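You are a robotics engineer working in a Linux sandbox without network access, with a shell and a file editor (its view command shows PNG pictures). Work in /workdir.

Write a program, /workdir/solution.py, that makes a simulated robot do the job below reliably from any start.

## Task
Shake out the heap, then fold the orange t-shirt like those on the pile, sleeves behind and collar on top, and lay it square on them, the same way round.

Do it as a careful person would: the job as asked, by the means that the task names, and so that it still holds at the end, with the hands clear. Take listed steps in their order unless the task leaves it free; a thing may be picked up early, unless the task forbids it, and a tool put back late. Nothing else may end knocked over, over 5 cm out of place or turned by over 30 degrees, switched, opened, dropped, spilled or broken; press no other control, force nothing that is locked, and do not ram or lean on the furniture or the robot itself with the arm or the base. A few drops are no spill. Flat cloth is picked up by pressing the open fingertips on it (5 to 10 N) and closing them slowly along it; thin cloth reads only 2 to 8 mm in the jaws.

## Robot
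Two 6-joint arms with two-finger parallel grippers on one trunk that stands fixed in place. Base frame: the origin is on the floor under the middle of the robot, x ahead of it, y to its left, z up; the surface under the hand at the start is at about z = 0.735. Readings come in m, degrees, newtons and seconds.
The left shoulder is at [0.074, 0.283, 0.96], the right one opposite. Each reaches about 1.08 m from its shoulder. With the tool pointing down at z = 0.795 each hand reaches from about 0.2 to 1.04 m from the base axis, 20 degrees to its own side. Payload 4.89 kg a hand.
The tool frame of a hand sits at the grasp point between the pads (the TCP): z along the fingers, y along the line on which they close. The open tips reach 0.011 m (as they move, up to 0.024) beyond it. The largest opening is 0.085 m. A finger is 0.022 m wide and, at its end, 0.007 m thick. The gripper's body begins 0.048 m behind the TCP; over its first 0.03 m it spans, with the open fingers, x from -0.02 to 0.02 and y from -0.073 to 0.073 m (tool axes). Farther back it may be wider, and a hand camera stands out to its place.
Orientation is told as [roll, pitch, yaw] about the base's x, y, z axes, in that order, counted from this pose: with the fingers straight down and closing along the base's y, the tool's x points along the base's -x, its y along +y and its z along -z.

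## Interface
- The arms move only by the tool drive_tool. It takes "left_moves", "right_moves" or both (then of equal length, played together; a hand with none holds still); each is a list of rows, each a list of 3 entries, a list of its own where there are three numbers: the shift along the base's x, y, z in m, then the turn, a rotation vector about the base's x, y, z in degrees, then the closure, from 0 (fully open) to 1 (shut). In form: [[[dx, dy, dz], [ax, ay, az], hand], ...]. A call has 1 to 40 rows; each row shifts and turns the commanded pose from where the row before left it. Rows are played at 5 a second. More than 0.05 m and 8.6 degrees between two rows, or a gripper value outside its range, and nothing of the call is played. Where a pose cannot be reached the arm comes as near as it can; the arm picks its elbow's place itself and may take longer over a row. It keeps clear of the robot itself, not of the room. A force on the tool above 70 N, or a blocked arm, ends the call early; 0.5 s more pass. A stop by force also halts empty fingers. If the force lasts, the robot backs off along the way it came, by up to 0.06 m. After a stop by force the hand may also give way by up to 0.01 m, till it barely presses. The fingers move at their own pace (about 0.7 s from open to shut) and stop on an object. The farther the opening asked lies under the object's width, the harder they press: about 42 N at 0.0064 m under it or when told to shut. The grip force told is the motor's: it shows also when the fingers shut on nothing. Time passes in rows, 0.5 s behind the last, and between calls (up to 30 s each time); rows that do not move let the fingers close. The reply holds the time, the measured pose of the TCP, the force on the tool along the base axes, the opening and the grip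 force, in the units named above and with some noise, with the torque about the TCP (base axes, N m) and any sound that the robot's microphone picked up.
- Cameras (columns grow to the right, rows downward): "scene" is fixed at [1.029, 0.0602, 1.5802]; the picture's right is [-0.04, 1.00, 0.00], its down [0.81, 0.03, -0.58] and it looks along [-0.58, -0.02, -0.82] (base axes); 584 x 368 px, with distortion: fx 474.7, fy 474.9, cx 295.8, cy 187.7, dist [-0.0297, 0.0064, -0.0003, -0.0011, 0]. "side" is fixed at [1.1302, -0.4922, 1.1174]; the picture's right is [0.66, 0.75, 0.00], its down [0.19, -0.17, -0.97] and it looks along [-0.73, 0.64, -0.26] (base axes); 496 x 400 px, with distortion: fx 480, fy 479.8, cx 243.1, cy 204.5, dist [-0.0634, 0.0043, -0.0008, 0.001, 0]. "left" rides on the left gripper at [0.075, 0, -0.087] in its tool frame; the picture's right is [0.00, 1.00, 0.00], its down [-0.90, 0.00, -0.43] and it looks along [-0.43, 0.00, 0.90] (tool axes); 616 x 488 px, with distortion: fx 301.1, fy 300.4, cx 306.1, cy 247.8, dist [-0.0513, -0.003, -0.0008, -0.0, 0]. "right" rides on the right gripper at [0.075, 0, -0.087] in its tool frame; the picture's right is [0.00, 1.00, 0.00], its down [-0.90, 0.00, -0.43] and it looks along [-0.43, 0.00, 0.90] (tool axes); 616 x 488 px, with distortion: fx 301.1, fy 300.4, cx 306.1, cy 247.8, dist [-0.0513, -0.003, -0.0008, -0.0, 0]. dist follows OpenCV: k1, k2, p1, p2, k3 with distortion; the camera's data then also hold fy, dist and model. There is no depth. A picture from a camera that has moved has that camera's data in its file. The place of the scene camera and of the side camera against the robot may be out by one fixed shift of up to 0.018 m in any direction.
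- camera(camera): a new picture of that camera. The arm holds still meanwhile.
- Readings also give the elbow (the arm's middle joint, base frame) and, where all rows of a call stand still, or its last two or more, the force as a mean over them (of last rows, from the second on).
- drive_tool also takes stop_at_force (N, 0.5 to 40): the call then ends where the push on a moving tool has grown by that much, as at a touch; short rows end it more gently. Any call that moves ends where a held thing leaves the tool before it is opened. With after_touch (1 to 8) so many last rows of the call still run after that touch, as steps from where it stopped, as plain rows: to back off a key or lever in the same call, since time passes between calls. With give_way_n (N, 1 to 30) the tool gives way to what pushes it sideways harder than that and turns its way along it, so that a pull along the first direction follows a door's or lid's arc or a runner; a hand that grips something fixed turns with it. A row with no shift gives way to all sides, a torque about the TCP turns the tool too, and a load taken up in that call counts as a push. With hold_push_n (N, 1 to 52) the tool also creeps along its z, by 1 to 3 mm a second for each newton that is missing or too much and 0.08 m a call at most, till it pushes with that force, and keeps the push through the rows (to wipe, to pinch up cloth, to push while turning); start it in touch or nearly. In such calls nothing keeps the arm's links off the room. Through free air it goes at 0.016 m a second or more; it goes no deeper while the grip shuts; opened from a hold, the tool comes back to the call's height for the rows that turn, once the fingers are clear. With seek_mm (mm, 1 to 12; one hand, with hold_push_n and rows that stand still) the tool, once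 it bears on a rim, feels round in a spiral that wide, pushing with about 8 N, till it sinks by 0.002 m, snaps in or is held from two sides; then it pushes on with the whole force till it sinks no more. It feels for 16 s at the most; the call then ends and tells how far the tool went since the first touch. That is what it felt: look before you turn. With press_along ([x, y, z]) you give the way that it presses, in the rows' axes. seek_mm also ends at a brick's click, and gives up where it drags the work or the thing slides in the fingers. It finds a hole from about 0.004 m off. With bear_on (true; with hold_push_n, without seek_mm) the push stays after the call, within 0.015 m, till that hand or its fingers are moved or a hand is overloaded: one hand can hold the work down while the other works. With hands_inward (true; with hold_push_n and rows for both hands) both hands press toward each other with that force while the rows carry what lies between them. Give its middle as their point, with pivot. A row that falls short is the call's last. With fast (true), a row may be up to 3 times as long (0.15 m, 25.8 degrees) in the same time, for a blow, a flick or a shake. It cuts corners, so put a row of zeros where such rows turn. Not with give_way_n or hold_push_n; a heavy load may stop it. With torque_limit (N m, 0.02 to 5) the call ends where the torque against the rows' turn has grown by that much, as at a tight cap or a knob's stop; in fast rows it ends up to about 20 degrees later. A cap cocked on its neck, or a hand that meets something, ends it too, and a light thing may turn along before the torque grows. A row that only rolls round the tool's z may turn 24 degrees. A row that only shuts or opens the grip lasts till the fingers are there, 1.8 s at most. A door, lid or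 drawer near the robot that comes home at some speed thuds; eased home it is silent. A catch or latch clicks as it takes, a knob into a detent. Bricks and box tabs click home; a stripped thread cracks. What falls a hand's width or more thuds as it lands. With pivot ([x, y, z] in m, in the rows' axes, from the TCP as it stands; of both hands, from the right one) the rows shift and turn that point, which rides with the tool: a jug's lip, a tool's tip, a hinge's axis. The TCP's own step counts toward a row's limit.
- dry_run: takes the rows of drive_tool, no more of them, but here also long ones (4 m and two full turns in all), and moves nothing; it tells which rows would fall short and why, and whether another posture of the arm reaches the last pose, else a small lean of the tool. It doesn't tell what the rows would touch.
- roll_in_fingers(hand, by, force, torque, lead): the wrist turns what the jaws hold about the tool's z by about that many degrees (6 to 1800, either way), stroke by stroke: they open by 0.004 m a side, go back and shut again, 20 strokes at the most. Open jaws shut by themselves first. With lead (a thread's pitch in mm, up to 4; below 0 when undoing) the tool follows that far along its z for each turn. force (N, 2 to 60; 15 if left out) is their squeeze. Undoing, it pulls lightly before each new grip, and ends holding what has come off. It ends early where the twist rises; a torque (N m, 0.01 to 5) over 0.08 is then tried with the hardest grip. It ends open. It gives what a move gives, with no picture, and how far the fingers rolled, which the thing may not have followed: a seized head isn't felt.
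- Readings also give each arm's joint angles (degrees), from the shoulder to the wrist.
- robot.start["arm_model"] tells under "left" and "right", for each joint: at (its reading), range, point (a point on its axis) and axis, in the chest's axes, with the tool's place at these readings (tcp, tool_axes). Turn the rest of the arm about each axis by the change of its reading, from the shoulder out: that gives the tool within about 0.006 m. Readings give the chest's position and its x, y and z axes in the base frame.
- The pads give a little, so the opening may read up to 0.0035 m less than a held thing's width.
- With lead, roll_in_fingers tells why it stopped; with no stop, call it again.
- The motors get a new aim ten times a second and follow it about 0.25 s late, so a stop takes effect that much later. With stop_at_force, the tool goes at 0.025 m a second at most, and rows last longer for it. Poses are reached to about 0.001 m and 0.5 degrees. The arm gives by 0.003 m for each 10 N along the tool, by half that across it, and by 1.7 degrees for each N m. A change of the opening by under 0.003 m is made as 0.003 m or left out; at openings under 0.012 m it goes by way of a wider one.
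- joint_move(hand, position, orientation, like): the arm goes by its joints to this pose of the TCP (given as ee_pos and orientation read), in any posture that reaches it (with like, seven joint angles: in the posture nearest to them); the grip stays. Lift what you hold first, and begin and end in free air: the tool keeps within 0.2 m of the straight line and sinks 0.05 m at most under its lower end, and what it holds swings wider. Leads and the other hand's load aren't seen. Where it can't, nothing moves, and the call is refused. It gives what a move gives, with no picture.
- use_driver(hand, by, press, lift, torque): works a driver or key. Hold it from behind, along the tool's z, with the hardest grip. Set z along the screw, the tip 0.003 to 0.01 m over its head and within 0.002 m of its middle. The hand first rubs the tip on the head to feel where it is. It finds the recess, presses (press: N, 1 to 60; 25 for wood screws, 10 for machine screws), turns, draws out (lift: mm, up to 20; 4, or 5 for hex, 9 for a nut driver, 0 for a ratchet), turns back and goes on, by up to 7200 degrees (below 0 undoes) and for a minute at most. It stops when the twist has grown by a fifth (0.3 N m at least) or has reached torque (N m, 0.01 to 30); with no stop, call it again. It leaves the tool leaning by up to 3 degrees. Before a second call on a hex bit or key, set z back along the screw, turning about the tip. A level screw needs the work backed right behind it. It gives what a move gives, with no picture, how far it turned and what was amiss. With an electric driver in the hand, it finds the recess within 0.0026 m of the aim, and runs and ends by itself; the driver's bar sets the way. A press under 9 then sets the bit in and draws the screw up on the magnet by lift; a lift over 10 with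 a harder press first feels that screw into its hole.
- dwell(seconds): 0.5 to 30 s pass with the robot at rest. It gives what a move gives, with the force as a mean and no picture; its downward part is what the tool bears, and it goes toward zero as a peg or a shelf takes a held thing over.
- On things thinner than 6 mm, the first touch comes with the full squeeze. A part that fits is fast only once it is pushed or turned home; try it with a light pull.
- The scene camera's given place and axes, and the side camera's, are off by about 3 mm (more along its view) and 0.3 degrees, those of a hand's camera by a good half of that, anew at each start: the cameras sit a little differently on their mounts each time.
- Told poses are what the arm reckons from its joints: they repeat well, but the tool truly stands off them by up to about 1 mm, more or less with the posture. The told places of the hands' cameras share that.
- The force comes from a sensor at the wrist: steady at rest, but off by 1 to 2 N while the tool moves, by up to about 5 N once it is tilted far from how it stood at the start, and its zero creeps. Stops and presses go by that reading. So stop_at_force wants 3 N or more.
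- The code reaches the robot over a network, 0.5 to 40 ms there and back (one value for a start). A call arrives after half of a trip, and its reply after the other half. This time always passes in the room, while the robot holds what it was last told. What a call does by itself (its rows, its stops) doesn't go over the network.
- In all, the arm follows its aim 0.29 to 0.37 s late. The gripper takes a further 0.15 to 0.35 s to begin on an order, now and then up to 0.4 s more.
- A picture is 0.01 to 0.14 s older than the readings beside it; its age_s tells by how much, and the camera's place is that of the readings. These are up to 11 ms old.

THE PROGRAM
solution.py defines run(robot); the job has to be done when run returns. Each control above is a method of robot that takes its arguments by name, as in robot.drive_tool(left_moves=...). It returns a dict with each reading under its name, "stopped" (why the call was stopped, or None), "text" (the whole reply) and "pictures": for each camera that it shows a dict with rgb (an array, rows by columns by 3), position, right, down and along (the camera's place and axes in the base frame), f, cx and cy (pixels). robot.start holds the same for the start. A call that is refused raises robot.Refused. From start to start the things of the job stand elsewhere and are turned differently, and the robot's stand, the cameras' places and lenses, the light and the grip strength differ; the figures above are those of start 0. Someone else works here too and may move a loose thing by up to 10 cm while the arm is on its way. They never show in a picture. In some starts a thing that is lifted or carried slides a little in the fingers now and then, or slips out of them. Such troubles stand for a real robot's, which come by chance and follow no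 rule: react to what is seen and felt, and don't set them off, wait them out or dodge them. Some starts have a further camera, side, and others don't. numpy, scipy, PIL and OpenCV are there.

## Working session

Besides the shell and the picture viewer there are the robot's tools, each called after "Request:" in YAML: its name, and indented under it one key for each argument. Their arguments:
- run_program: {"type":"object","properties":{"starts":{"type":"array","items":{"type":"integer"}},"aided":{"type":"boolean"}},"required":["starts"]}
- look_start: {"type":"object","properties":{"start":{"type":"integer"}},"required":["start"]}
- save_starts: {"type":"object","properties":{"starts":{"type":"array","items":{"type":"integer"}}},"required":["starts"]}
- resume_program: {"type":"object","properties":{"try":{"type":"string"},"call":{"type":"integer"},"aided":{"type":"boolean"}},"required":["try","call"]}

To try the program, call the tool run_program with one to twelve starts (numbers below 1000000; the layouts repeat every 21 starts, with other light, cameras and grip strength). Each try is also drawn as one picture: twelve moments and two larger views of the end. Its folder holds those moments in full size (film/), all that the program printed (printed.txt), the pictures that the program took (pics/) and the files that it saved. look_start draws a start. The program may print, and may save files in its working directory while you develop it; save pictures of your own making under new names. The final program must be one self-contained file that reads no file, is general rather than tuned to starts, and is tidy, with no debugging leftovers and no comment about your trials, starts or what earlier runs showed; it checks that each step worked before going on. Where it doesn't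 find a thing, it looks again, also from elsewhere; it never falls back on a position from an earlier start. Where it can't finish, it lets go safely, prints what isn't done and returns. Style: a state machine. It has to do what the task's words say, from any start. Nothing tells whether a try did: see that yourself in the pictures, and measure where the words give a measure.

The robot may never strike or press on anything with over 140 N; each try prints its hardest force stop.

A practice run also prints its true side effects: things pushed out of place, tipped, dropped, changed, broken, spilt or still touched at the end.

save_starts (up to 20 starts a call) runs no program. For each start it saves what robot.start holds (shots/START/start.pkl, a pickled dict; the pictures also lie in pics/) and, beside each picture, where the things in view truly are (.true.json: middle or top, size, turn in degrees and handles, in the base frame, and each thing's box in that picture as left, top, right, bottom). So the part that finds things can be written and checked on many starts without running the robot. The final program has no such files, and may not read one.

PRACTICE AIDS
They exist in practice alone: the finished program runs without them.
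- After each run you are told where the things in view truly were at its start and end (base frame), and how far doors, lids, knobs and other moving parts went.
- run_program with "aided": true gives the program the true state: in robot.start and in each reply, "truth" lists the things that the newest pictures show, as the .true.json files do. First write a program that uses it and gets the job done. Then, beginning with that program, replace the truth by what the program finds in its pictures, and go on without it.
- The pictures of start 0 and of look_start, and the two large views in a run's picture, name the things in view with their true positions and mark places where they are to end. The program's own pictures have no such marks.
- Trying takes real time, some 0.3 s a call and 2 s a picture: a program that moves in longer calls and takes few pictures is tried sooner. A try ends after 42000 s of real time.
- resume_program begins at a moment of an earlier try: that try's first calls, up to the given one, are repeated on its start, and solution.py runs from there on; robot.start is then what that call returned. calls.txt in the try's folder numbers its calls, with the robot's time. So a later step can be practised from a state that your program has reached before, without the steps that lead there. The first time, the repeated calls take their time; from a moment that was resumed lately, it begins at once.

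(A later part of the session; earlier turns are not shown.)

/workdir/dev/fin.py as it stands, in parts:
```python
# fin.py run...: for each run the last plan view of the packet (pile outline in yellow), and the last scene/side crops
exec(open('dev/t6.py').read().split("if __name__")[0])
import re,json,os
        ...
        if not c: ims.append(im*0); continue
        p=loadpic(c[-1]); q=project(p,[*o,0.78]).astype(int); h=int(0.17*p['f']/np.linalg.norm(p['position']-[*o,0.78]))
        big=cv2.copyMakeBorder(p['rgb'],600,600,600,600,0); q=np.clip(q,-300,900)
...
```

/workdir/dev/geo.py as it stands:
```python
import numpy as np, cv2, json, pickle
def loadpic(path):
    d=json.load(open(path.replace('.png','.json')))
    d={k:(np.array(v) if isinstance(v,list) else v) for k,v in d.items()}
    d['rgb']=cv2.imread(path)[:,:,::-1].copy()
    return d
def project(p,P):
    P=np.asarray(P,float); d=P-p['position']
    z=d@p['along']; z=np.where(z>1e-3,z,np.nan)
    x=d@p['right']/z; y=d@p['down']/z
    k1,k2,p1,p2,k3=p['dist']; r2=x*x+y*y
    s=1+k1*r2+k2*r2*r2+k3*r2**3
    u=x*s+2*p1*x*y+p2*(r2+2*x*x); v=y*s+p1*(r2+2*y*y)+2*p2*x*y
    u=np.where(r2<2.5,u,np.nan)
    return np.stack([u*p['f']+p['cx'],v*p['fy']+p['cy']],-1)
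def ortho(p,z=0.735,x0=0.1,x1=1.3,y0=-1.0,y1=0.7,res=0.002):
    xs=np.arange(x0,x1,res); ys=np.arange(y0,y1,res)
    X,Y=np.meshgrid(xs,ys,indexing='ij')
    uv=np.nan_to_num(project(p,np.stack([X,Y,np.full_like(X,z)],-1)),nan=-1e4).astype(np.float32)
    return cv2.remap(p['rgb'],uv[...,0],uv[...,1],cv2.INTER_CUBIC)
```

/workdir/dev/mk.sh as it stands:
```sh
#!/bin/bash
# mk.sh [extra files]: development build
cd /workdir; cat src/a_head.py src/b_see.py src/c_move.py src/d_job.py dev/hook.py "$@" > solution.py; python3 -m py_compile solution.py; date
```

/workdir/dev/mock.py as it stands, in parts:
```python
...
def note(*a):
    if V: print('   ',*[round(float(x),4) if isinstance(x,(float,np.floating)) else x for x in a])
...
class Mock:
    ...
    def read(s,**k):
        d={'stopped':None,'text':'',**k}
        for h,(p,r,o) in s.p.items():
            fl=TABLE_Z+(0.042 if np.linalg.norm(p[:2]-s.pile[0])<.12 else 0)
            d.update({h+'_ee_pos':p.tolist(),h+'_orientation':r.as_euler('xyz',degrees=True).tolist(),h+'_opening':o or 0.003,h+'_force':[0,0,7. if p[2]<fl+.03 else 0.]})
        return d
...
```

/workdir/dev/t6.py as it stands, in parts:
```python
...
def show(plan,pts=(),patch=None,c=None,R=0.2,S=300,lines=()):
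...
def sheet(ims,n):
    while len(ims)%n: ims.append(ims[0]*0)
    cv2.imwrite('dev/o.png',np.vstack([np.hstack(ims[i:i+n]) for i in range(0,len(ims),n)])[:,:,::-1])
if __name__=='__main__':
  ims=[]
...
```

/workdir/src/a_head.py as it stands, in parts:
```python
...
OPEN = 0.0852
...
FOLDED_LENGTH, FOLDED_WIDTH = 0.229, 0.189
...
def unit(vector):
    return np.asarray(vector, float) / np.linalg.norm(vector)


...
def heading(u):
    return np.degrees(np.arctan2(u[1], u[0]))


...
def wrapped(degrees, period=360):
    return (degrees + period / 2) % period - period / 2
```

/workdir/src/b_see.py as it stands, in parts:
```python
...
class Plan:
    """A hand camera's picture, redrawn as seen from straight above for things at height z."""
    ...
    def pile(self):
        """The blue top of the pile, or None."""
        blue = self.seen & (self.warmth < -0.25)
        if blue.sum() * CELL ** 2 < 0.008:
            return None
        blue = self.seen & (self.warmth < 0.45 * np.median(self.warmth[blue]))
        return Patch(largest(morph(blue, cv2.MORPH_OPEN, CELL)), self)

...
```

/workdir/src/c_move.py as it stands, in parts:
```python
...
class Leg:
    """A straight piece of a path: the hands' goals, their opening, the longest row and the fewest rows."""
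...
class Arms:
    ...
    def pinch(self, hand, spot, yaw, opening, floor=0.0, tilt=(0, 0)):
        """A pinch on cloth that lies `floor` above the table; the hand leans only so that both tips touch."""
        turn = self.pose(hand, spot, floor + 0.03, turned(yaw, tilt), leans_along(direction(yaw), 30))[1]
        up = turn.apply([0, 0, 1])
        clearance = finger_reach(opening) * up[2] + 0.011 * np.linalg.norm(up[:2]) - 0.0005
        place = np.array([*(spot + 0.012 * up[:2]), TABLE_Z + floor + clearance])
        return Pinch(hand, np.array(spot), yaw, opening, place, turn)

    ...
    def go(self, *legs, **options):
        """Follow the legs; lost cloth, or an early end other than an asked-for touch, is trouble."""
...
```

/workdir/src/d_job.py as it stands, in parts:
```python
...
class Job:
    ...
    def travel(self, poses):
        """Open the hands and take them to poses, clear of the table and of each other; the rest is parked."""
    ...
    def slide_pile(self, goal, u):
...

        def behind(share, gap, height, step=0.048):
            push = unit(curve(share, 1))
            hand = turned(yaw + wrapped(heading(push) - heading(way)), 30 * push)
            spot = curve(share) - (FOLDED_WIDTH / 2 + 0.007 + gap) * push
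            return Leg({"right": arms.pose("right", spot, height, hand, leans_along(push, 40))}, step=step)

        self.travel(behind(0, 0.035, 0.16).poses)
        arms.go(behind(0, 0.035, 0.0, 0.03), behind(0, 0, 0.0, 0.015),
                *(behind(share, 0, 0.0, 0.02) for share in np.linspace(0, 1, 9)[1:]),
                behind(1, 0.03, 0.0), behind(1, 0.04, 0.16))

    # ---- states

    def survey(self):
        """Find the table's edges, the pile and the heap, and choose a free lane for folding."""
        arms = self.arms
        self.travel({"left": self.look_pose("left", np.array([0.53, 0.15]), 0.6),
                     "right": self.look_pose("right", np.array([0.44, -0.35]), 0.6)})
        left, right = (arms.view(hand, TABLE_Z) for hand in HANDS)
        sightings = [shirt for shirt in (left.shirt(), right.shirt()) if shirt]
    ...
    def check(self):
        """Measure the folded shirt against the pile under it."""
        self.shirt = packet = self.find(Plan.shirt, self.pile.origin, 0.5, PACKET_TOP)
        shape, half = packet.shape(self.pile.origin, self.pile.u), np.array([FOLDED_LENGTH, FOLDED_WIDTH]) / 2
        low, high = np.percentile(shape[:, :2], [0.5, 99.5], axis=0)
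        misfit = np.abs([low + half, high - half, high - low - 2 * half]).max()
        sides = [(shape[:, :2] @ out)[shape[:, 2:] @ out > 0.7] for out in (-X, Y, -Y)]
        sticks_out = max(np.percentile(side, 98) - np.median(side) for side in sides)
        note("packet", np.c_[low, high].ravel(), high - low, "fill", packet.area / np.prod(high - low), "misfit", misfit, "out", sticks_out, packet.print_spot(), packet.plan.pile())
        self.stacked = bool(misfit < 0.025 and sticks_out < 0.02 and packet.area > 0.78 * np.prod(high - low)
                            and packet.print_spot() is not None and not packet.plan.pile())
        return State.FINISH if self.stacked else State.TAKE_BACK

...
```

View /workdir/dev/o.png

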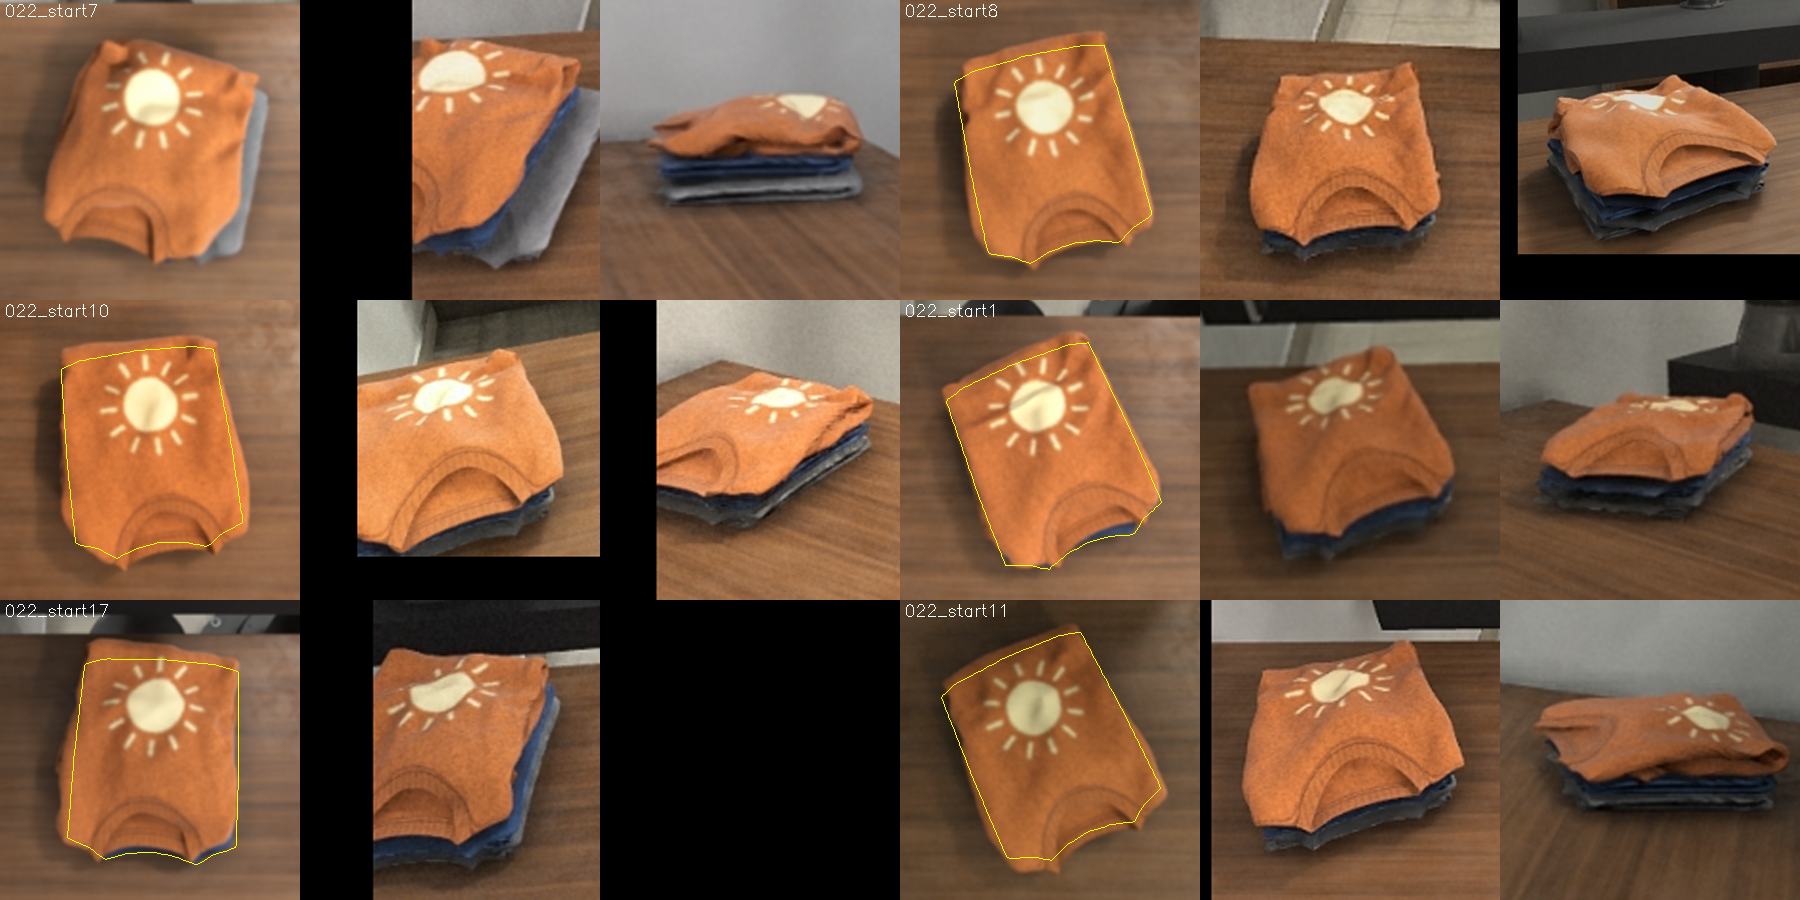

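```bash
cd /workdir && grep -v "   dry" runs/022_start7/log.txt | awk '/== FETCH_PILE/{p=1} p' | cut -c1-260; ls runs/022_start7/pics/*.png | tail -32
```

```text
== FETCH_PILE
 #96 t=115.1 r5 l[0.52  0.379 1.08 ][0 0 0] Fz0.4 o85.3 g0 r[ 0.56  -0.829  0.92 ][   0    8 -104] Fz-0.1 o85.3 g0 
 #97 t=122.9 r21 r[ 0.629 -0.519  0.917][  0  30 -75] Fz-0.7 o85.3 g0 
 #99 t=125.8 r4 l[0.519 0.379 1.081][0 0 0] Fz-0.1 o85.3 g0 r[ 0.671 -0.37   1.056][ 0 12  0] Fz-0.7 o85.3 g0 
   truth {'top_z': 0.776, 'own_corners': [[0.439, -0.015, 0.737], [0.438, -0.062, 0.74], [0.768, -0.077, 0.762], [0.756, -0.034, 0.743]], 'lies_open': 0.48, 'neck': [0.855, -0.068, 0.737]}
pile [ 0.596 -0.387] 13.5146 0.001
== INSPECT
 #102 t=128.8 r5 l[ 0.568 -0.063  1.254][ 0 -3  0] Fz0.2 o85.3 g0 r[ 0.522 -0.38   1.081][0 0 0] Fz-0.2 o85.3 g0 
   truth {'top_z': 0.776, 'own_corners': [[0.439, -0.015, 0.737], [0.438, -0.062, 0.74], [0.768, -0.077, 0.762], [0.756, -0.034, 0.743]], 'lies_open': 0.48, 'neck': [0.855, -0.068, 0.737]}
LOCATE_PILE area 0.0715 error 0.0032 [ 0.866 -0.071] -2.3512 print [ 0.703 -0.08 ] [-0.439  0.003 -0.091  0.09 ]
== LOCATE_PILE
 #105 t=132.0 r5 l[0.519 0.379 1.08 ][0 0 0] Fz0.2 o85.3 g0 r[ 0.68  -0.387  1.056][ 0 12  0] Fz0.1 o85.3 g0 
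   truth {'top_z': 0.776, 'own_corners': [[0.439, -0.015, 0.737], [0.438, -0.062, 0.74], [0.768, -0.077, 0.762], [0.756, -0.034, 0.743]], 'lies_open': 0.48, 'neck': [0.855, -0.068, 0.737]}
pile [ 0.596 -0.387] 13.5237 0.0011
== STACK
option (0, (12, 12)) 0
 #108 t=135.6 r6 l[ 0.647 -0.     0.826][  0 -12 -92] Fz-0.1 o60.3 g0 r[ 0.643 -0.136  0.826][  0 -12  88] Fz0.1 o60.1 g0 
   truth {'top_z': 0.776, 'own_corners': [[0.439, -0.015, 0.737], [0.438, -0.062, 0.74], [0.768, -0.077, 0.762], [0.756, -0.034, 0.743]], 'lies_open': 0.48, 'neck': [0.855, -0.068, 0.737]}
   truth {'top_z': 0.776, 'own_corners': [[0.439, -0.015, 0.737], [0.438, -0.062, 0.74], [0.768, -0.077, 0.762], [0.756, -0.034, 0.743]], 'lies_open': 0.48, 'neck': [0.855, -0.068, 0.737]}
 #111 t=137.2 r16 l[ 0.647 -0.014  0.759][  0 -12 -92] Fz2.9 o60.3 g1 r[ 0.645 -0.122  0.758][  0 -12  88] Fz1.2 o60.1 g0 
 #112 t=138.1 r14 l[ 0.647 -0.014  0.758][  0 -12 -92] Fz5.7 o60.8 g2 r[ 0.645 -0.122  0.758][  0 -12  88] Fz3.3 o60.3 g0 
 #113 t=138.9 r15 l[ 0.647 -0.014  0.758][  0 -12 -92] Fz5.5 o60.8 g1 r[ 0.645 -0.122  0.757][  0 -12  88] Fz4.7 o60.3 g0 
 #114 t=142.1 r67 l[ 0.647 -0.014  0.763][  0 -12 -92] Fz6.8 o6.5 g23 r[ 0.644 -0.122  0.763][  0 -12  88] Fz4.3 o4.4 g28 
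 #115 t=144.1 r47 l[ 0.647 -0.009  1.05 ][  0 -10 -92] Fz-0.7 o6.5 g24 r[ 0.644 -0.127  1.051][  0 -10  88] Fz-1.4 o3.9 g29 
 #118 t=147.4 r71 l[ 0.681 -0.307  1.033][ 33  -8 -82] Fz0.3 o6.0 g22 r[ 0.723 -0.417  1.038][  0 -10 103] Fz-0.8 o3.9 g29 
   truth {'top_z': 1.04, 'own_corners': [[0.694, -0.319, 0.82], [0.681, -0.421, 0.829], [0.725, -0.349, 0.874], [0.694, -0.352, 0.899]], 'lies_open': 0.13, 'neck': [0.74, -0.355, 0.823]}
   truth {'top_z': 1.04, 'own_corners': [[0.697, -0.318, 0.82], [0.682, -0.422, 0.829], [0.724, -0.35, 0.874], [0.693, -0.352, 0.899]], 'lies_open': 0.13, 'neck': [0.738, -0.356, 0.823]}
follow [(array([0.017, 0.005]), np.float64(-0.6), np.float64(0.0044)), (array([-0.001,  0.003]), np.float64(0.0), np.float64(0.0014))]
 #123 t=151.1 r95 l[ 0.501 -0.35   0.832][  0 -10 -76] Fz0.0 o6.0 g22 r[ 0.532 -0.463  0.832][  0 -10 104] Fz0.1 o3.9 g29 
 #126 t=153.5 r44 l[ 0.496 -0.351  0.891][  0 -10 -76] Fz0.1 o35.1 g0 r[ 0.527 -0.465  0.892][  0 -10 104] Fz-0.8 o35.1 g0 
== PAT
 #128 t=157.6 r7 l[0.519 0.379 1.081][0 0 0] Fz0.1 o84.8 g0 r[ 0.503 -0.41   0.913][ 0  0 13] Fz-0.4 o85.3 g0 
 #129 t=160.2 r27 r[ 0.503 -0.41   0.913][ 0  0 13] Fz-0.8 o85.3 g0 
== INSPECT
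 #131 t=162.8 r3 l[0.519 0.379 1.081][0 0 0] Fz0.5 o84.8 g0 r[ 0.691 -0.387  1.236][ 0 12  0] Fz-0.6 o85.3 g0 
   truth {'top_z': 0.824, 'own_corners': [[0.638, -0.325, 0.781], [0.64, -0.436, 0.778], [0.641, -0.37, 0.786], [0.596, -0.368, 0.798]], 'lies_open': 0.29, 'neck': [0.694, -0.373, 0.778]}
== RETURN_PILE
 #134 t=164.4 r2 l[0.519 0.379 1.081][0 0 0] Fz0.6 o84.8 g0 r[ 0.684 -0.387  1.136][ 0 12  0] Fz0.0 o85.3 g0 
   truth {'top_z': 0.824, 'own_corners': [[0.638, -0.325, 0.781], [0.64, -0.436, 0.778], [0.641, -0.37, 0.786], [0.596, -0.368, 0.798]], 'lies_open': 0.29, 'neck': [0.694, -0.373, 0.778]}
 #137 t=168.0 r4 l[0.519 0.379 1.081][0 0 0] Fz0.8 o84.8 g0 r[ 0.564 -0.243  0.918][  0  30 104] Fz0.1 o85.3 g0 
 #138 t=174.6 r56 r[ 0.63  -0.544  0.917][ 0 30 77] Fz-0.5 o85.3 g0 
 #140 t=177.5 r3 l[0.519 0.379 1.081][0 0 0] Fz0.0 o84.8 g0 r[ 0.682 -0.693  1.136][ 0 12  0] Fz-0.7 o85.3 g0 
   truth {'top_z': 0.824, 'own_corners': [[0.661, -0.633, 0.781], [0.609, -0.731, 0.778], [0.643, -0.674, 0.785], [0.604, -0.651, 0.797]], 'lies_open': 0.29, 'neck': [0.688, -0.703, 0.778]}
returned [0.003 0.027] -1.9088 0.0012
== INSPECT
 #143 t=179.1 r2 l[0.519 0.379 1.081][0 0 0] Fz0.2 o84.8 g0 r[ 0.658 -0.666  1.24 ][0 9 0] Fz-0.6 o85.3 g0 
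   truth {'top_z': 0.824, 'own_corners': [[0.661, -0.633, 0.781], [0.609, -0.731, 0.778], [0.643, -0.674, 0.785], [0.604, -0.651, 0.797]], 'lies_open': 0.29, 'neck': [0.688, -0.703, 0.778]}
== RETURN_PILE
 #146 t=180.7 r2 l[0.519 0.379 1.081][0 0 0] Fz0.0 o84.8 g0 r[ 0.685 -0.666  1.137][ 0 12  0] Fz0.2 o85.3 g0 
   truth {'top_z': 0.824, 'own_corners': [[0.661, -0.633, 0.781], [0.609, -0.731, 0.778], [0.643, -0.674, 0.785], [0.604, -0.651, 0.797]], 'lies_open': 0.29, 'neck': [0.688, -0.703, 0.778]}
 #149 t=183.7 r3 l[0.519 0.379 1.081][0 0 0] Fz0.2 o84.8 g0 r[ 0.637 -0.523  0.917][ 0 30 75] Fz0.4 o85.3 g0 
 #150 t=188.8 r34 r[ 0.627 -0.543  0.918][ 0 30 77] Fz-0.4 o85.3 g0 
 #152 t=191.6 r3 l[0.519 0.379 1.081][0 0 0] Fz-0.3 o84.8 g0 r[ 0.682 -0.693  1.137][ 0 12  0] Fz-0.7 o85.3 g0 
   truth {'top_z': 0.824, 'own_corners': [[0.645, -0.676, 0.781], [0.591, -0.773, 0.778], [0.626, -0.717, 0.785], [0.587, -0.693, 0.797]], 'lies_open': 0.29, 'neck': [0.67, -0.747, 0.778]}
returned [-0.014 -0.014] -3.1322 0.0012
== INSPECT
 #155 t=193.2 r2 l[0.519 0.379 1.081][0 0 0] Fz0.1 o84.8 g0 r[ 0.642 -0.708  1.239][0 9 0] Fz-0.5 o85.3 g0 
   truth {'top_z': 0.824, 'own_corners': [[0.645, -0.676, 0.781], [0.591, -0.773, 0.778], [0.626, -0.717, 0.785], [0.587, -0.693, 0.797]], 'lies_open': 0.29, 'neck': [0.67, -0.747, 0.778]}
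== CHECK
 #158 t=195.0 r2 l[0.519 0.379 1.081][0 0 0] Fz-0.1 o84.8 g0 r[ 0.668 -0.707  1.136][ 0 12  0] Fz0.4 o85.3 g0 
   truth {'top_z': 0.824, 'own_corners': [[0.645, -0.676, 0.781], [0.591, -0.773, 0.778], [0.626, -0.717, 0.785], [0.587, -0.693, 0.797]], 'lies_open': 0.29, 'neck': [0.67, -0.747, 0.778]}
packet [-0.116  0.112 -0.098  0.105] [0.228 0.202] fill 0.8533 misfit 0.0131 out 0.0141 [ 0.516 -0.705] None
== FINISH
 #161 t=197.6 r3 l[0.519 0.379 1.081][0 0 0] Fz-0.1 o84.8 g0 r[ 0.523 -0.381  1.081][0 0 0] Fz-0.2 o85.3 g0 
runs/022_start7/pics/082_side.png
runs/022_start7/pics/083_scene.png
runs/022_start7/pics/089_left.png
runs/022_start7/pics/092_left.png
runs/022_start7/pics/093_right.png
runs/022_start7/pics/100_side.png
runs/022_start7/pics/101_scene.png
runs/022_start7/pics/107_left.png
runs/022_start7/pics/110_right.png
runs/022_start7/pics/118_right.png
runs/022_start7/pics/121_left.png
runs/022_start7/pics/125_right.png
runs/022_start7/pics/128_left.png
runs/022_start7/pics/129_right.png
runs/022_start7/pics/136_side.png
runs/022_start7/pics/137_scene.png
runs/022_start7/pics/139_side.png
runs/022_start7/pics/140_scene.png
runs/022_start7/pics/141_left.png
runs/022_start7/pics/142_right.png
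runs/022_start7/pics/144_side.png
runs/022_start7/pics/145_scene.png
runs/022_start7/pics/153_right.png
runs/022_start7/pics/156_right.png
runs/022_start7/pics/163_right.png
runs/022_start7/pics/166_right.png
runs/022_start7/pics/169_right.png
runs/022_start7/pics/176_right.png
runs/022_start7/pics/179_right.png
runs/022_start7/pics/182_right.png
runs/022_start7/pics/185_side.png
runs/022_start7/pics/186_scene.png
```

View /workdir/runs/022_start7/film.png

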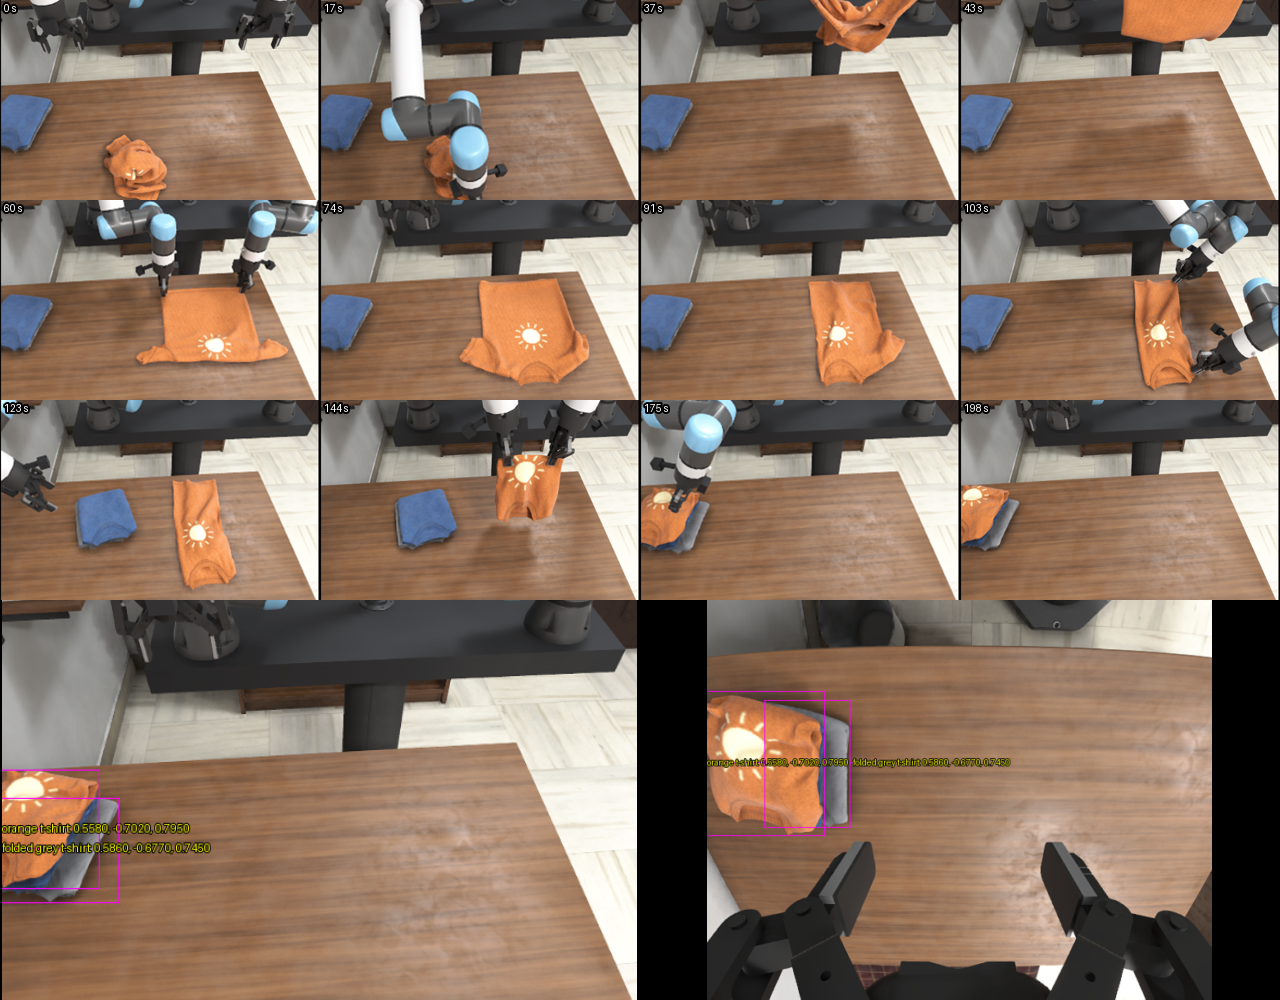

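```bash
cd /workdir && cat > dev/t30.py <<'EOF'
exec(open('dev/t6.py').read().split("if __name__")[0])
import json
ims=[]
for n in ('110','118','125','153','156','163','169','176'):
    p=loadpic(f'runs/022_start7/pics/{n}_right.png')
    for z in (0.75,):
        pl=Plan(p,z); c=np.array([0.59,-0.69]) if n in('110','163','169','176') else np.array([0.596,-0.387])
        im=show(pl,c=c,R=0.18,S=400); cv2.putText(im,n+' '+str(np.round(p['position'],2)),(4,16),0,0.5,(255,255,255),1); ims.append(im)
sheet(ims,4)
EOF
python3 dev/t30.py; grep -n "" runs/022_start7/calls.txt | sed -n '158,180p' | cut -c1-200
```

```text
158:158 195.0 s drive_tool
159:159 195.0 s camera
160:160 195.2 s dry_run
161:161 197.6 s drive_tool
162:162 197.6 s camera
163:163 197.6 s camera
```

View /workdir/dev/o.png

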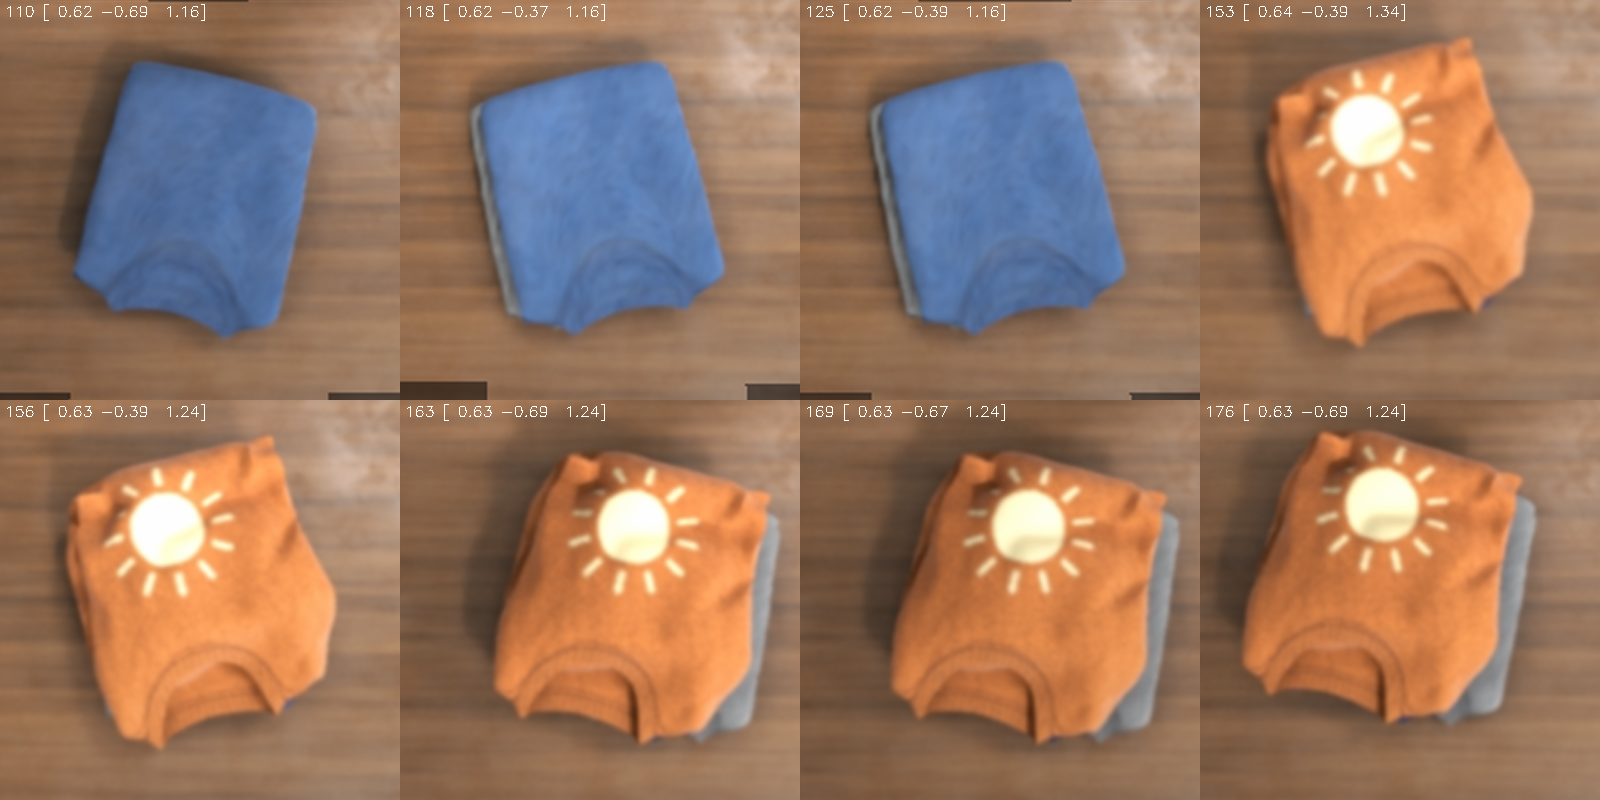

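```bash
cd /workdir && for s in 7 8 10 1 17 11; do echo "--- $s"; grep "truth" runs/022_start$s/log.txt | awk -F"top_z': " '{split($2,a,","); printf "%s ", a[1]}'; echo;  grep "truth" runs/022_start$s/log.txt | awk -F"lies_open': " '{split($2,a,","); printf "%s ", a[1]}'; echo; awk '/== STACK/{p=1} /== INSPECT/{p=0} p' runs/022_start$s/log.txt | grep "^ #" | tail -8 | cut -c1-170; done
```

```text
--- 7
0.846 0.846 0.846 0.846 0.846 0.846 0.824 0.824 0.824 0.763 0.763 0.763 0.769 0.769 0.769 0.766 0.766 0.766 0.776 0.776 0.776 0.776 0.776 0.776 0.776 1.04 1.04 0.824 0.824 0.824 0.824 0.824 0.824 0.824 0.824 
0.21 0.21 0.21 0.21 0.21 0.21 0.28 0.28 0.28 0.74 0.74 0.74 0.91 0.91 0.91 0.69 0.69 0.69 0.48 0.48 0.48 0.48 0.48 0.48 0.48 0.13 0.13 0.29 0.29 0.29 0.29 0.29 0.29 0.29 0.29 
 #113 t=138.9 r15 l[ 0.647 -0.014  0.758][  0 -12 -92] Fz5.5 o60.8 g1 r[ 0.645 -0.122  0.757][  0 -12  88] Fz4.7 o60.3 g0 
 #114 t=142.1 r67 l[ 0.647 -0.014  0.763][  0 -12 -92] Fz6.8 o6.5 g23 r[ 0.644 -0.122  0.763][  0 -12  88] Fz4.3 o4.4 g28 
 #115 t=144.1 r47 l[ 0.647 -0.009  1.05 ][  0 -10 -92] Fz-0.7 o6.5 g24 r[ 0.644 -0.127  1.051][  0 -10  88] Fz-1.4 o3.9 g29 
 #118 t=147.4 r71 l[ 0.681 -0.307  1.033][ 33  -8 -82] Fz0.3 o6.0 g22 r[ 0.723 -0.417  1.038][  0 -10 103] Fz-0.8 o3.9 g29 
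 #123 t=151.1 r95 l[ 0.501 -0.35   0.832][  0 -10 -76] Fz0.0 o6.0 g22 r[ 0.532 -0.463  0.832][  0 -10 104] Fz0.1 o3.9 g29 
 #126 t=153.5 r44 l[ 0.496 -0.351  0.891][  0 -10 -76] Fz0.1 o35.1 g0 r[ 0.527 -0.465  0.892][  0 -10 104] Fz-0.8 o35.1 g0 
 #128 t=157.6 r7 l[0.519 0.379 1.081][0 0 0] Fz0.1 o84.8 g0 r[ 0.503 -0.41   0.913][ 0  0 13] Fz-0.4 o85.3 g0 
 #129 t=160.2 r27 r[ 0.503 -0.41   0.913][ 0  0 13] Fz-0.8 o85.3 g0 
--- 8
0.846 0.846 0.846 0.846 0.846 0.846 0.771 0.771 0.771 0.766 0.766 0.766 0.763 0.763 0.763 0.765 0.765 0.765 0.765 1.04 1.04 0.82 0.82 
0.2 0.2 0.2 0.2 0.2 0.2 0.71 0.71 0.71 0.95 0.95 0.95 0.71 0.71 0.71 0.48 0.48 0.48 0.48 0.1 0.1 0.28 0.28 
 #83 t=102.3 r16 l[0.549 0.186 0.759][  0 -12 -89] Fz6.5 o60.5 g2 r[0.549 0.075 0.758][  0 -12  91] Fz5.7 o60.0 g1 
 #84 t=108.9 r151 l[0.549 0.185 0.764][  0 -12 -90] Fz6.3 o6.4 g30 r[0.55  0.075 0.763][  0 -12  91] Fz5.3 o6.4 g19 
 #87 t=111.9 r62 l[0.549 0.19  1.05 ][  0 -10 -89] Fz-0.1 o6.4 g29 r[0.55  0.072 1.05 ][  0 -10  91] Fz0.2 o6.4 g19 
 #90 t=115.5 r81 l[ 0.631 -0.139  1.036][  0 -10 -76] Fz0.2 o6.4 g30 r[ 0.658 -0.255  1.036][  0 -10 104] Fz-0.1 o6.4 g19 
 #95 t=119.0 r88 l[ 0.439 -0.185  0.832][  0 -10 -76] Fz0.7 o6.4 g29 r[ 0.466 -0.301  0.832][  0 -10 104] Fz1.3 o6.4 g19 
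 #98 t=121.2 r35 l[ 0.434 -0.186  0.891][  0 -10 -76] Fz0.2 o35.2 g0 r[ 0.461 -0.302  0.892][  0 -10 104] Fz0.3 o35.7 g0 
 #100 t=124.8 r5 l[0.52  0.381 1.079][0 0 0] Fz0.1 o85.1 g0 r[ 0.437 -0.248  0.912][ 0  0 14] Fz0.7 o85.1 g0 
 #101 t=127.5 r28 r[ 0.436 -0.248  0.912][ 0  0 14] Fz-0.1 o85.1 g0 
--- 10
0.846 0.846 0.846 0.846 0.846 0.846 0.846 0.771 0.771 0.771 0.775 0.775 0.775 0.762 0.762 0.762 0.772 0.772 0.772 0.772 1.036 1.036 0.816 0.816 
0.21 0.21 0.21 0.21 0.21 0.21 0.21 0.63 0.63 0.63 0.9 0.9 0.9 0.72 0.72 0.72 0.47 0.47 0.47 0.47 0.12 0.12 0.3 0.3 
 #86 t=98.1 r16 l[0.626 0.016 0.76 ][  0 -28 -92] Fz7.5 o60.5 g1 r[ 0.627 -0.096  0.758][ 0 -8 88] Fz6.1 o60.8 g1 
 #87 t=104.4 r142 l[0.626 0.015 0.764][  0 -28 -92] Fz6.7 o6.6 g14 r[ 0.627 -0.096  0.764][ 0 -8 89] Fz5.9 o6.6 g21 
 #90 t=106.5 r48 l[0.625 0.023 1.047][  0 -26 -92] Fz1.2 o6.2 g13 r[ 0.626 -0.1    1.049][ 0 -6 88] Fz0.3 o6.2 g21 
 #93 t=110.6 r77 l[ 0.707 -0.362  1.03 ][ 35 -22 -97] Fz1.2 o6.2 g13 r[ 0.738 -0.484  1.036][ 0 -6 97] Fz0.1 o6.2 g20 
 #98 t=114.0 r85 l[ 0.522 -0.386  0.828][  0 -26 -83] Fz1.3 o6.2 g13 r[ 0.541 -0.508  0.832][ 0 -6 98] Fz0.8 o6.2 g20 
 #101 t=116.4 r44 l[ 0.518 -0.386  0.888][  0 -26 -83] Fz1.2 o35.1 g0 r[ 0.536 -0.509  0.891][ 0 -6 98] Fz0.0 o34.3 g0 
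 #103 t=120.7 r7 l[0.517 0.379 1.077][0 0 0] Fz0.2 o85.0 g0 r[ 0.518 -0.453  0.912][0 0 8] Fz0.0 o85.0 g0 
 #104 t=123.3 r33 r[ 0.518 -0.453  0.912][0 0 8] Fz-0.1 o85.0 g0 
--- 1
0.846 0.846 0.846 0.846 0.846 0.846 0.76 0.76 0.76 0.756 0.756 0.756 0.757 0.757 0.757 0.765 0.765 0.765 0.765 1.038 1.038 0.818 0.818 
0.21 0.21 0.21 0.21 0.21 0.21 0.72 0.72 0.72 0.97 0.97 0.97 0.72 0.72 0.72 0.47 0.47 0.47 0.47 0.1 0.1 0.27 0.27 
 #86 t=105.7 r14 l[0.553 0.091 0.758][  0 -12 -87] Fz4.6 o60.8 g1 r[ 0.559 -0.017  0.759][  0 -12  93] Fz6.3 o60.8 g2 
 #87 t=108.4 r67 l[0.554 0.092 0.764][  0 -12 -87] Fz4.2 o7.0 g18 r[ 0.56  -0.016  0.764][  0 -12  93] Fz7.6 o8.2 g21 
 #88 t=110.4 r49 l[0.552 0.097 1.051][  0 -10 -87] Fz-0.6 o7.0 g19 r[ 0.559 -0.021  1.048][  0 -10  93] Fz-1.2 o7.0 g19 
 #91 t=113.9 r65 l[ 0.497 -0.234  1.038][  0 -10 -68] Fz-0.9 o7.0 g18 r[ 0.544 -0.343  1.035][  0 -10 112] Fz-0.5 o7.0 g19 
 #96 t=117.4 r84 l[ 0.315 -0.308  0.833][  0 -10 -68] Fz-0.1 o7.0 g18 r[ 0.362 -0.418  0.83 ][  0 -10 112] Fz0.4 o7.0 g19 
 #99 t=119.5 r45 l[ 0.311 -0.31   0.893][  0 -10 -68] Fz-0.6 o35.1 g0 r[ 0.357 -0.419  0.89 ][  0 -10 112] Fz-0.1 o35.1 g0 
 #101 t=123.8 r7 l[0.521 0.378 1.082][0 0 0] Fz-0.1 o84.6 g0 r[ 0.326 -0.368  0.911][ 0  2 22] Fz0.3 o85.0 g0 
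 #102 t=126.4 r31 r[ 0.325 -0.368  0.91 ][ 0  2 22] Fz-0.1 o85.0 g0 
--- 17
0.846 0.846 0.846 0.846 0.846 0.846 0.771 0.771 0.771 0.769 0.769 0.769 0.762 0.762 0.762 0.765 0.765 0.765 0.765 1.038 1.038 0.819 0.819 
0.2 0.2 0.2 0.2 0.2 0.2 0.72 0.72 0.72 0.94 0.94 0.94 0.69 0.69 0.69 0.46 0.46 0.46 0.46 0.11 0.11 0.28 0.28 
 #114 t=100.3 r15 l[0.55  0.03  0.758][  0 -12 -88] Fz7.1 o60.3 g1 r[ 0.553 -0.081  0.758][  0 -12  92] Fz7.7 o60.3 g2 
 #115 t=106.7 r162 l[0.55  0.029 0.763][  0 -12 -88] Fz6.0 o6.5 g19 r[ 0.553 -0.08   0.764][  0 -12  92] Fz7.1 o7.3 g23 
 #116 t=108.8 r47 l[0.549 0.035 1.05 ][  0 -10 -88] Fz-0.6 o6.0 g18 r[ 0.553 -0.086  1.049][  0 -10  92] Fz-1.0 o6.8 g23 
 #119 t=112.4 r77 l[ 0.462 -0.308  1.037][  0 -10 -93] Fz0.2 o6.0 g18 r[ 0.455 -0.429  1.035][  0 -10  87] Fz-0.7 o6.8 g22 
 #124 t=115.7 r82 l[ 0.278 -0.298  0.829][-32  -8 -88] Fz1.1 o6.0 g18 r[ 0.27  -0.419  0.827][32 -9 81] Fz0.2 o6.8 g23 
 #127 t=118.5 r55 l[ 0.273 -0.298  0.888][-32  -8 -88] Fz0.0 o34.8 g0 r[ 0.265 -0.418  0.887][32 -8 81] Fz-0.2 o34.8 g0 
 #129 t=122.6 r8 l[0.521 0.38  1.081][0 0 0] Fz0.4 o85.3 g0 r[ 0.254 -0.359  0.909][ 0 20 -3] Fz-0.3 o85.3 g0 
 #130 t=125.3 r29 r[ 0.254 -0.359  0.909][ 0 20 -3] Fz-0.3 o85.3 g0 
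--- 11
0.846 0.846 0.846 0.846 0.846 0.846 0.776 0.776 0.776 0.77 0.77 0.77 0.767 0.767 0.767 0.77 0.77 0.77 0.77 1.036 1.036 0.822 0.822 
0.2 0.2 0.2 0.2 0.2 0.2 0.69 0.69 0.69 0.89 0.89 0.89 0.69 0.69 0.69 0.47 0.47 0.47 0.47 0.11 0.11 0.28 0.28 
 #93 t=99.6 r13 l[0.551 0.031 0.759][  0 -20 -87] Fz4.7 o60.8 g1 r[ 0.556 -0.082  0.758][  0 -12  92] Fz4.7 o60.1 g1 
 #94 t=106.1 r156 l[0.551 0.03  0.764][  0 -20 -88] Fz4.9 o7.1 g8 r[ 0.557 -0.081  0.764][  0 -12  92] Fz4.6 o7.1 g10 
 #97 t=108.3 r45 l[0.55  0.037 1.048][  0 -18 -87] Fz-0.8 o7.1 g8 r[ 0.556 -0.086  1.049][  0 -10  92] Fz-0.4 o7.1 g10 
 #100 t=112.4 r79 l[ 0.484 -0.39   1.035][  0 -18 -65] Fz-0.7 o7.1 g8 r[ 0.536 -0.501  1.035][  0 -10 115] Fz-0.7 o7.1 g11 
 #105 t=115.8 r75 l[ 0.311 -0.47   0.829][-16 -17 -60] Fz0.1 o7.1 g8 r[ 0.363 -0.582  0.83 ][ 16  -9 112] Fz0.0 o7.1 g10 
 #108 t=118.1 r34 l[ 0.307 -0.472  0.889][-16 -17 -60] Fz-0.9 o35.1 g0 r[ 0.358 -0.583  0.89 ][ 16  -9 112] Fz-0.8 o35.1 g0 
 #110 t=122.8 r6 l[0.52  0.38  1.079][0 0 0] Fz-1.0 o85.3 g0 r[ 0.319 -0.538  0.911][ 0  0 24] Fz0.0 o84.8 g0 
 #111 t=125.4 r25 r[ 0.318 -0.538  0.91 ][ 0  0 25] Fz-0.2 o84.8 g0 
```

```bash
cd /workdir && python3 - <<'EOF'
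s=open('src/d_job.py').read()
old=s[s.index("        def behind(share, gap, height, step=0.048):"):s.index("    # ---- states")]
new='''        def behind(share, gap, height=0.003, step=0.048):
            push = unit(curve(share, 1))
            p = arms.pinch("right", curve(share) - (FOLDED_WIDTH / 2 + 0.004 + gap) * push,
                           yaw + wrapped(heading(push) - heading(way)), OPEN, height, 18 * push)
            return Leg({"right": (p.place, p.turn)}, step=step)

        self.travel(behind(0, 0.035, 0.16).poses)
        arms.go(behind(0, 0.035, step=0.03), behind(0, 0, step=0.015),
                *(behind(share, 0, step=0.02) for share in np.linspace(0, 1, 9)[1:]),
                behind(1, 0.03), behind(1, 0.04, 0.16))

'''
s=s.replace(old,new)
s=s.replace('''        note("packet",''','''        note("at", self.pile.origin, heading(self.pile.u))
        note("packet",''')
open('src/d_job.py','w').write(s)
EOF
dev/mk.sh; cat dev/mock.py | head -150; python3 dev/mock.py 7 12
```

```text
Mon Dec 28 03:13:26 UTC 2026
import sys,json,glob,os,traceback
src=''.join(open(f'src/{n}.py').read() for n in ('a_head','b_see','c_move','d_job'))
V='-v' in sys.argv
def note(*a):
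    if V: print('   ',*[round(float(x),4) if isinstance(x,(float,np.floating)) else x for x in a])
exec(compile(src,'solution.py','exec')); np.set_printoptions(precision=3,suppress=True)
exec(open('dev/piles.py').read())
EDGES={0:(.28,-.71),1:(.23,-.71),2:(.19,-.714),3:(.29,-.66),4:(.24,-.756),5:(.19,-.714),6:(.19,-.706),7:(.385,-.958),8:(.29,-.61),9:(.285,-.66)}
def poly(shape,o,u): return o+shape[:,:2]@np.vstack([u,left_of(u)])
class Mock:
    class Refused(Exception): pass
    def __init__(s,k):
        _,x,y,a=PILES[k]; s.pile=[np.array([x,y]),direction(a)]; s.near,s.wall=EDGES.get(k,(max(.19,x-.24),y-.27))
        T=[]
        for f in glob.glob(f'shots/{k}/pics/*.true.json'):
            t=json.load(open(f)); T+= t if isinstance(t,list) else t['things']
        o=[x for x in T if 'orange' in x['name']][0]; a,b=[np.array(c[:2]) for c in o['own_corners'][2:]]
        s.heap(a,b)
        s.p={'left':[np.array([.69,.35,1.03]),Rotation.identity(),OPEN],'right':[np.array([.55,-.28,1.08]),Rotation.identity(),OPEN]}
        s.start=s.read(); s.t=0; s.z=TABLE_Z; s.calls=0
    def heap(s,a,b):
        m=(a+b)/2; v=left_of(unit(b-a)); s.shirt=np.array([a,m+.085*v+.3*(a-m),m+.085*v+.3*(b-m),b,m-.085*v+.3*(b-m),m-.085*v+.3*(a-m)]); s.sun=None
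    def read(s,**k):
        d={'stopped':None,'text':'',**k}
        for h,(p,r,o) in s.p.items():
            fl=TABLE_Z+(0.042 if np.linalg.norm(p[:2]-s.pile[0])<.12 else 0)
            d.update({h+'_ee_pos':p.tolist(),h+'_orientation':r.as_euler('xyz',degrees=True).tolist(),h+'_opening':o or 0.003,h+'_force':[0,0,7. if p[2]<fl+.03 else 0.]})
        return d
    def dry_run(s,**k):
        for m in k.values():
            assert len(m)<=40
            if sum(np.linalg.norm(r[0]) for r in m)>4 or sum(np.linalg.norm(r[1]) for r in m)>720: raise s.Refused('dry too long')
        return {'text':'ok'}
    def drive_tool(s,fast=False,stop_at_force=None,**k):
        n={len(m) for m in k.values()}; assert len(n)==1 and 1<=max(n)<=40; s.t+=max(n)*.2+.5; s.calls+=1
        for i in range(max(n)):
            for h,m in k.items():
                d,a,c=m[i]; f=3 if fast else 1; assert np.linalg.norm(d)<=.05*f and np.linalg.norm(a)<=8.6*f and 0<=c<=1; json.dumps(m)
                p=s.p[h[:-6]]; p[0]=p[0]+d; p[1]=Rotation.from_rotvec(a,degrees=True)*p[1]; p[2]=(1-c)*OPEN
                assert p[0][2]>TABLE_Z+.015
            if stop_at_force and s.p['left'][0][1]-s.p['right'][0][1]>.49: return s.read(stopped='force')
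        return s.read()
    def camera(s,camera):
        p,r,_=s.p[camera]; R=r.as_matrix()@np.diag([-1,1,-1]); c=dict(position=p+R@[.075,0,-.087],right=R@[0,1,0],down=R@unit([-.9,0,-.43]),along=R@unit([-.43,0,.9]),f=301.,cx=306.,cy=247.)
        im=np.full((488,616,3),150,np.uint8)
        def fill(P,z,col):
            P=np.vstack([np.linspace(a,b,12) for a,b in zip(P,np.roll(P,-1,0))]) if len(P)<20 else P
            d=np.c_[P,np.full(len(P),z)]-c['position']; w=np.maximum(d@c['along'],.01)
            cv2.fillPoly(im,[np.round(16*np.c_[d@c['right']/w*301+306,d@c['down']/w*301+247]).astype(np.int32)],col,cv2.LINE_AA,4)
        fill(np.array([[s.near,s.wall],[s.near+.8,s.wall],[s.near+.8,s.wall+1.2],[s.near,s.wall+1.2]]),TABLE_Z,(135,100,75))
        fill(poly(PILE,*s.pile),PILE_TOP,(70,100,160))
        if s.shirt is not None: fill(s.shirt,s.z+.004,(205,120,62))
        if s.sun is not None: fill(s.sun+.031*direction(np.arange(0,360,15)).T,s.z+.004,(230,220,170))
        return s.read(pictures={camera:{**c,'rgb':im}})
def test(k):
    m=Mock(k); job=Job(m); seq=[]
    def wrap(name,after):
        f=getattr(job,name)
        def g(*a):
            seq.append(name); r=f(*a); after(r,*a); return r
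        setattr(job,name,g)
    def lie(shape,dy=0):
        o=np.array([job.hem_x+.44,job.lane_y+dy]); m.shirt=poly(shape,o,X); m.sun=o-.165*X
    def shaken(r):
        if r is State.INSPECT: x=max(job.hem_x,.38)+.05; m.shirt=np.array([(x,-.16),(x+.2,-.16),(x+.26,-.23),(x+.26,.23),(x+.2,.16),(x,.16)])+[0,job.lane_y]
    def pulled(r): t=job.arms.tip('right')[:2]; a=job.corners_to_shake_by()[1]; m.heap(a,t)
    def stacked(r):
        if r is State.FETCH_PILE: return
        m.z=PILE_Z+.014; m.shirt=poly(PILE*1.03,*m.pile); m.sun=m.pile[0]-.05*m.pile[1]
    def slid(r,goal,u):
        m.pile=[goal,u]
        if m.z>PILE_Z: stacked(None)
    wrap('shake_out',shaken); wrap('pull_nearer',pulled); wrap('spread',lambda r:lie(FLAT)); wrap('fold_right',lambda r:lie(HALF_FOLDED,-.04)); wrap('fold_left',lambda r:lie(STRIP,-.02)); wrap('stack',stacked); wrap('slide_pile',slid)
    job.run(); print(k,round(m.t),m.calls,' '.join(seq))
for k in [int(a) for a in sys.argv[1:] if a!='-v'] or range(20):
    try: test(k)
    except Exception: print(k,traceback.format_exc()[-700:])
The shirt lies folded on the pile.
7 151 60 shake_out pull_nearer shake_out spread fold_right fold_left stack slide_pile stack slide_pile
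The shirt lies folded on the pile.
12 101 42 shake_out spread fold_right fold_left stack
```

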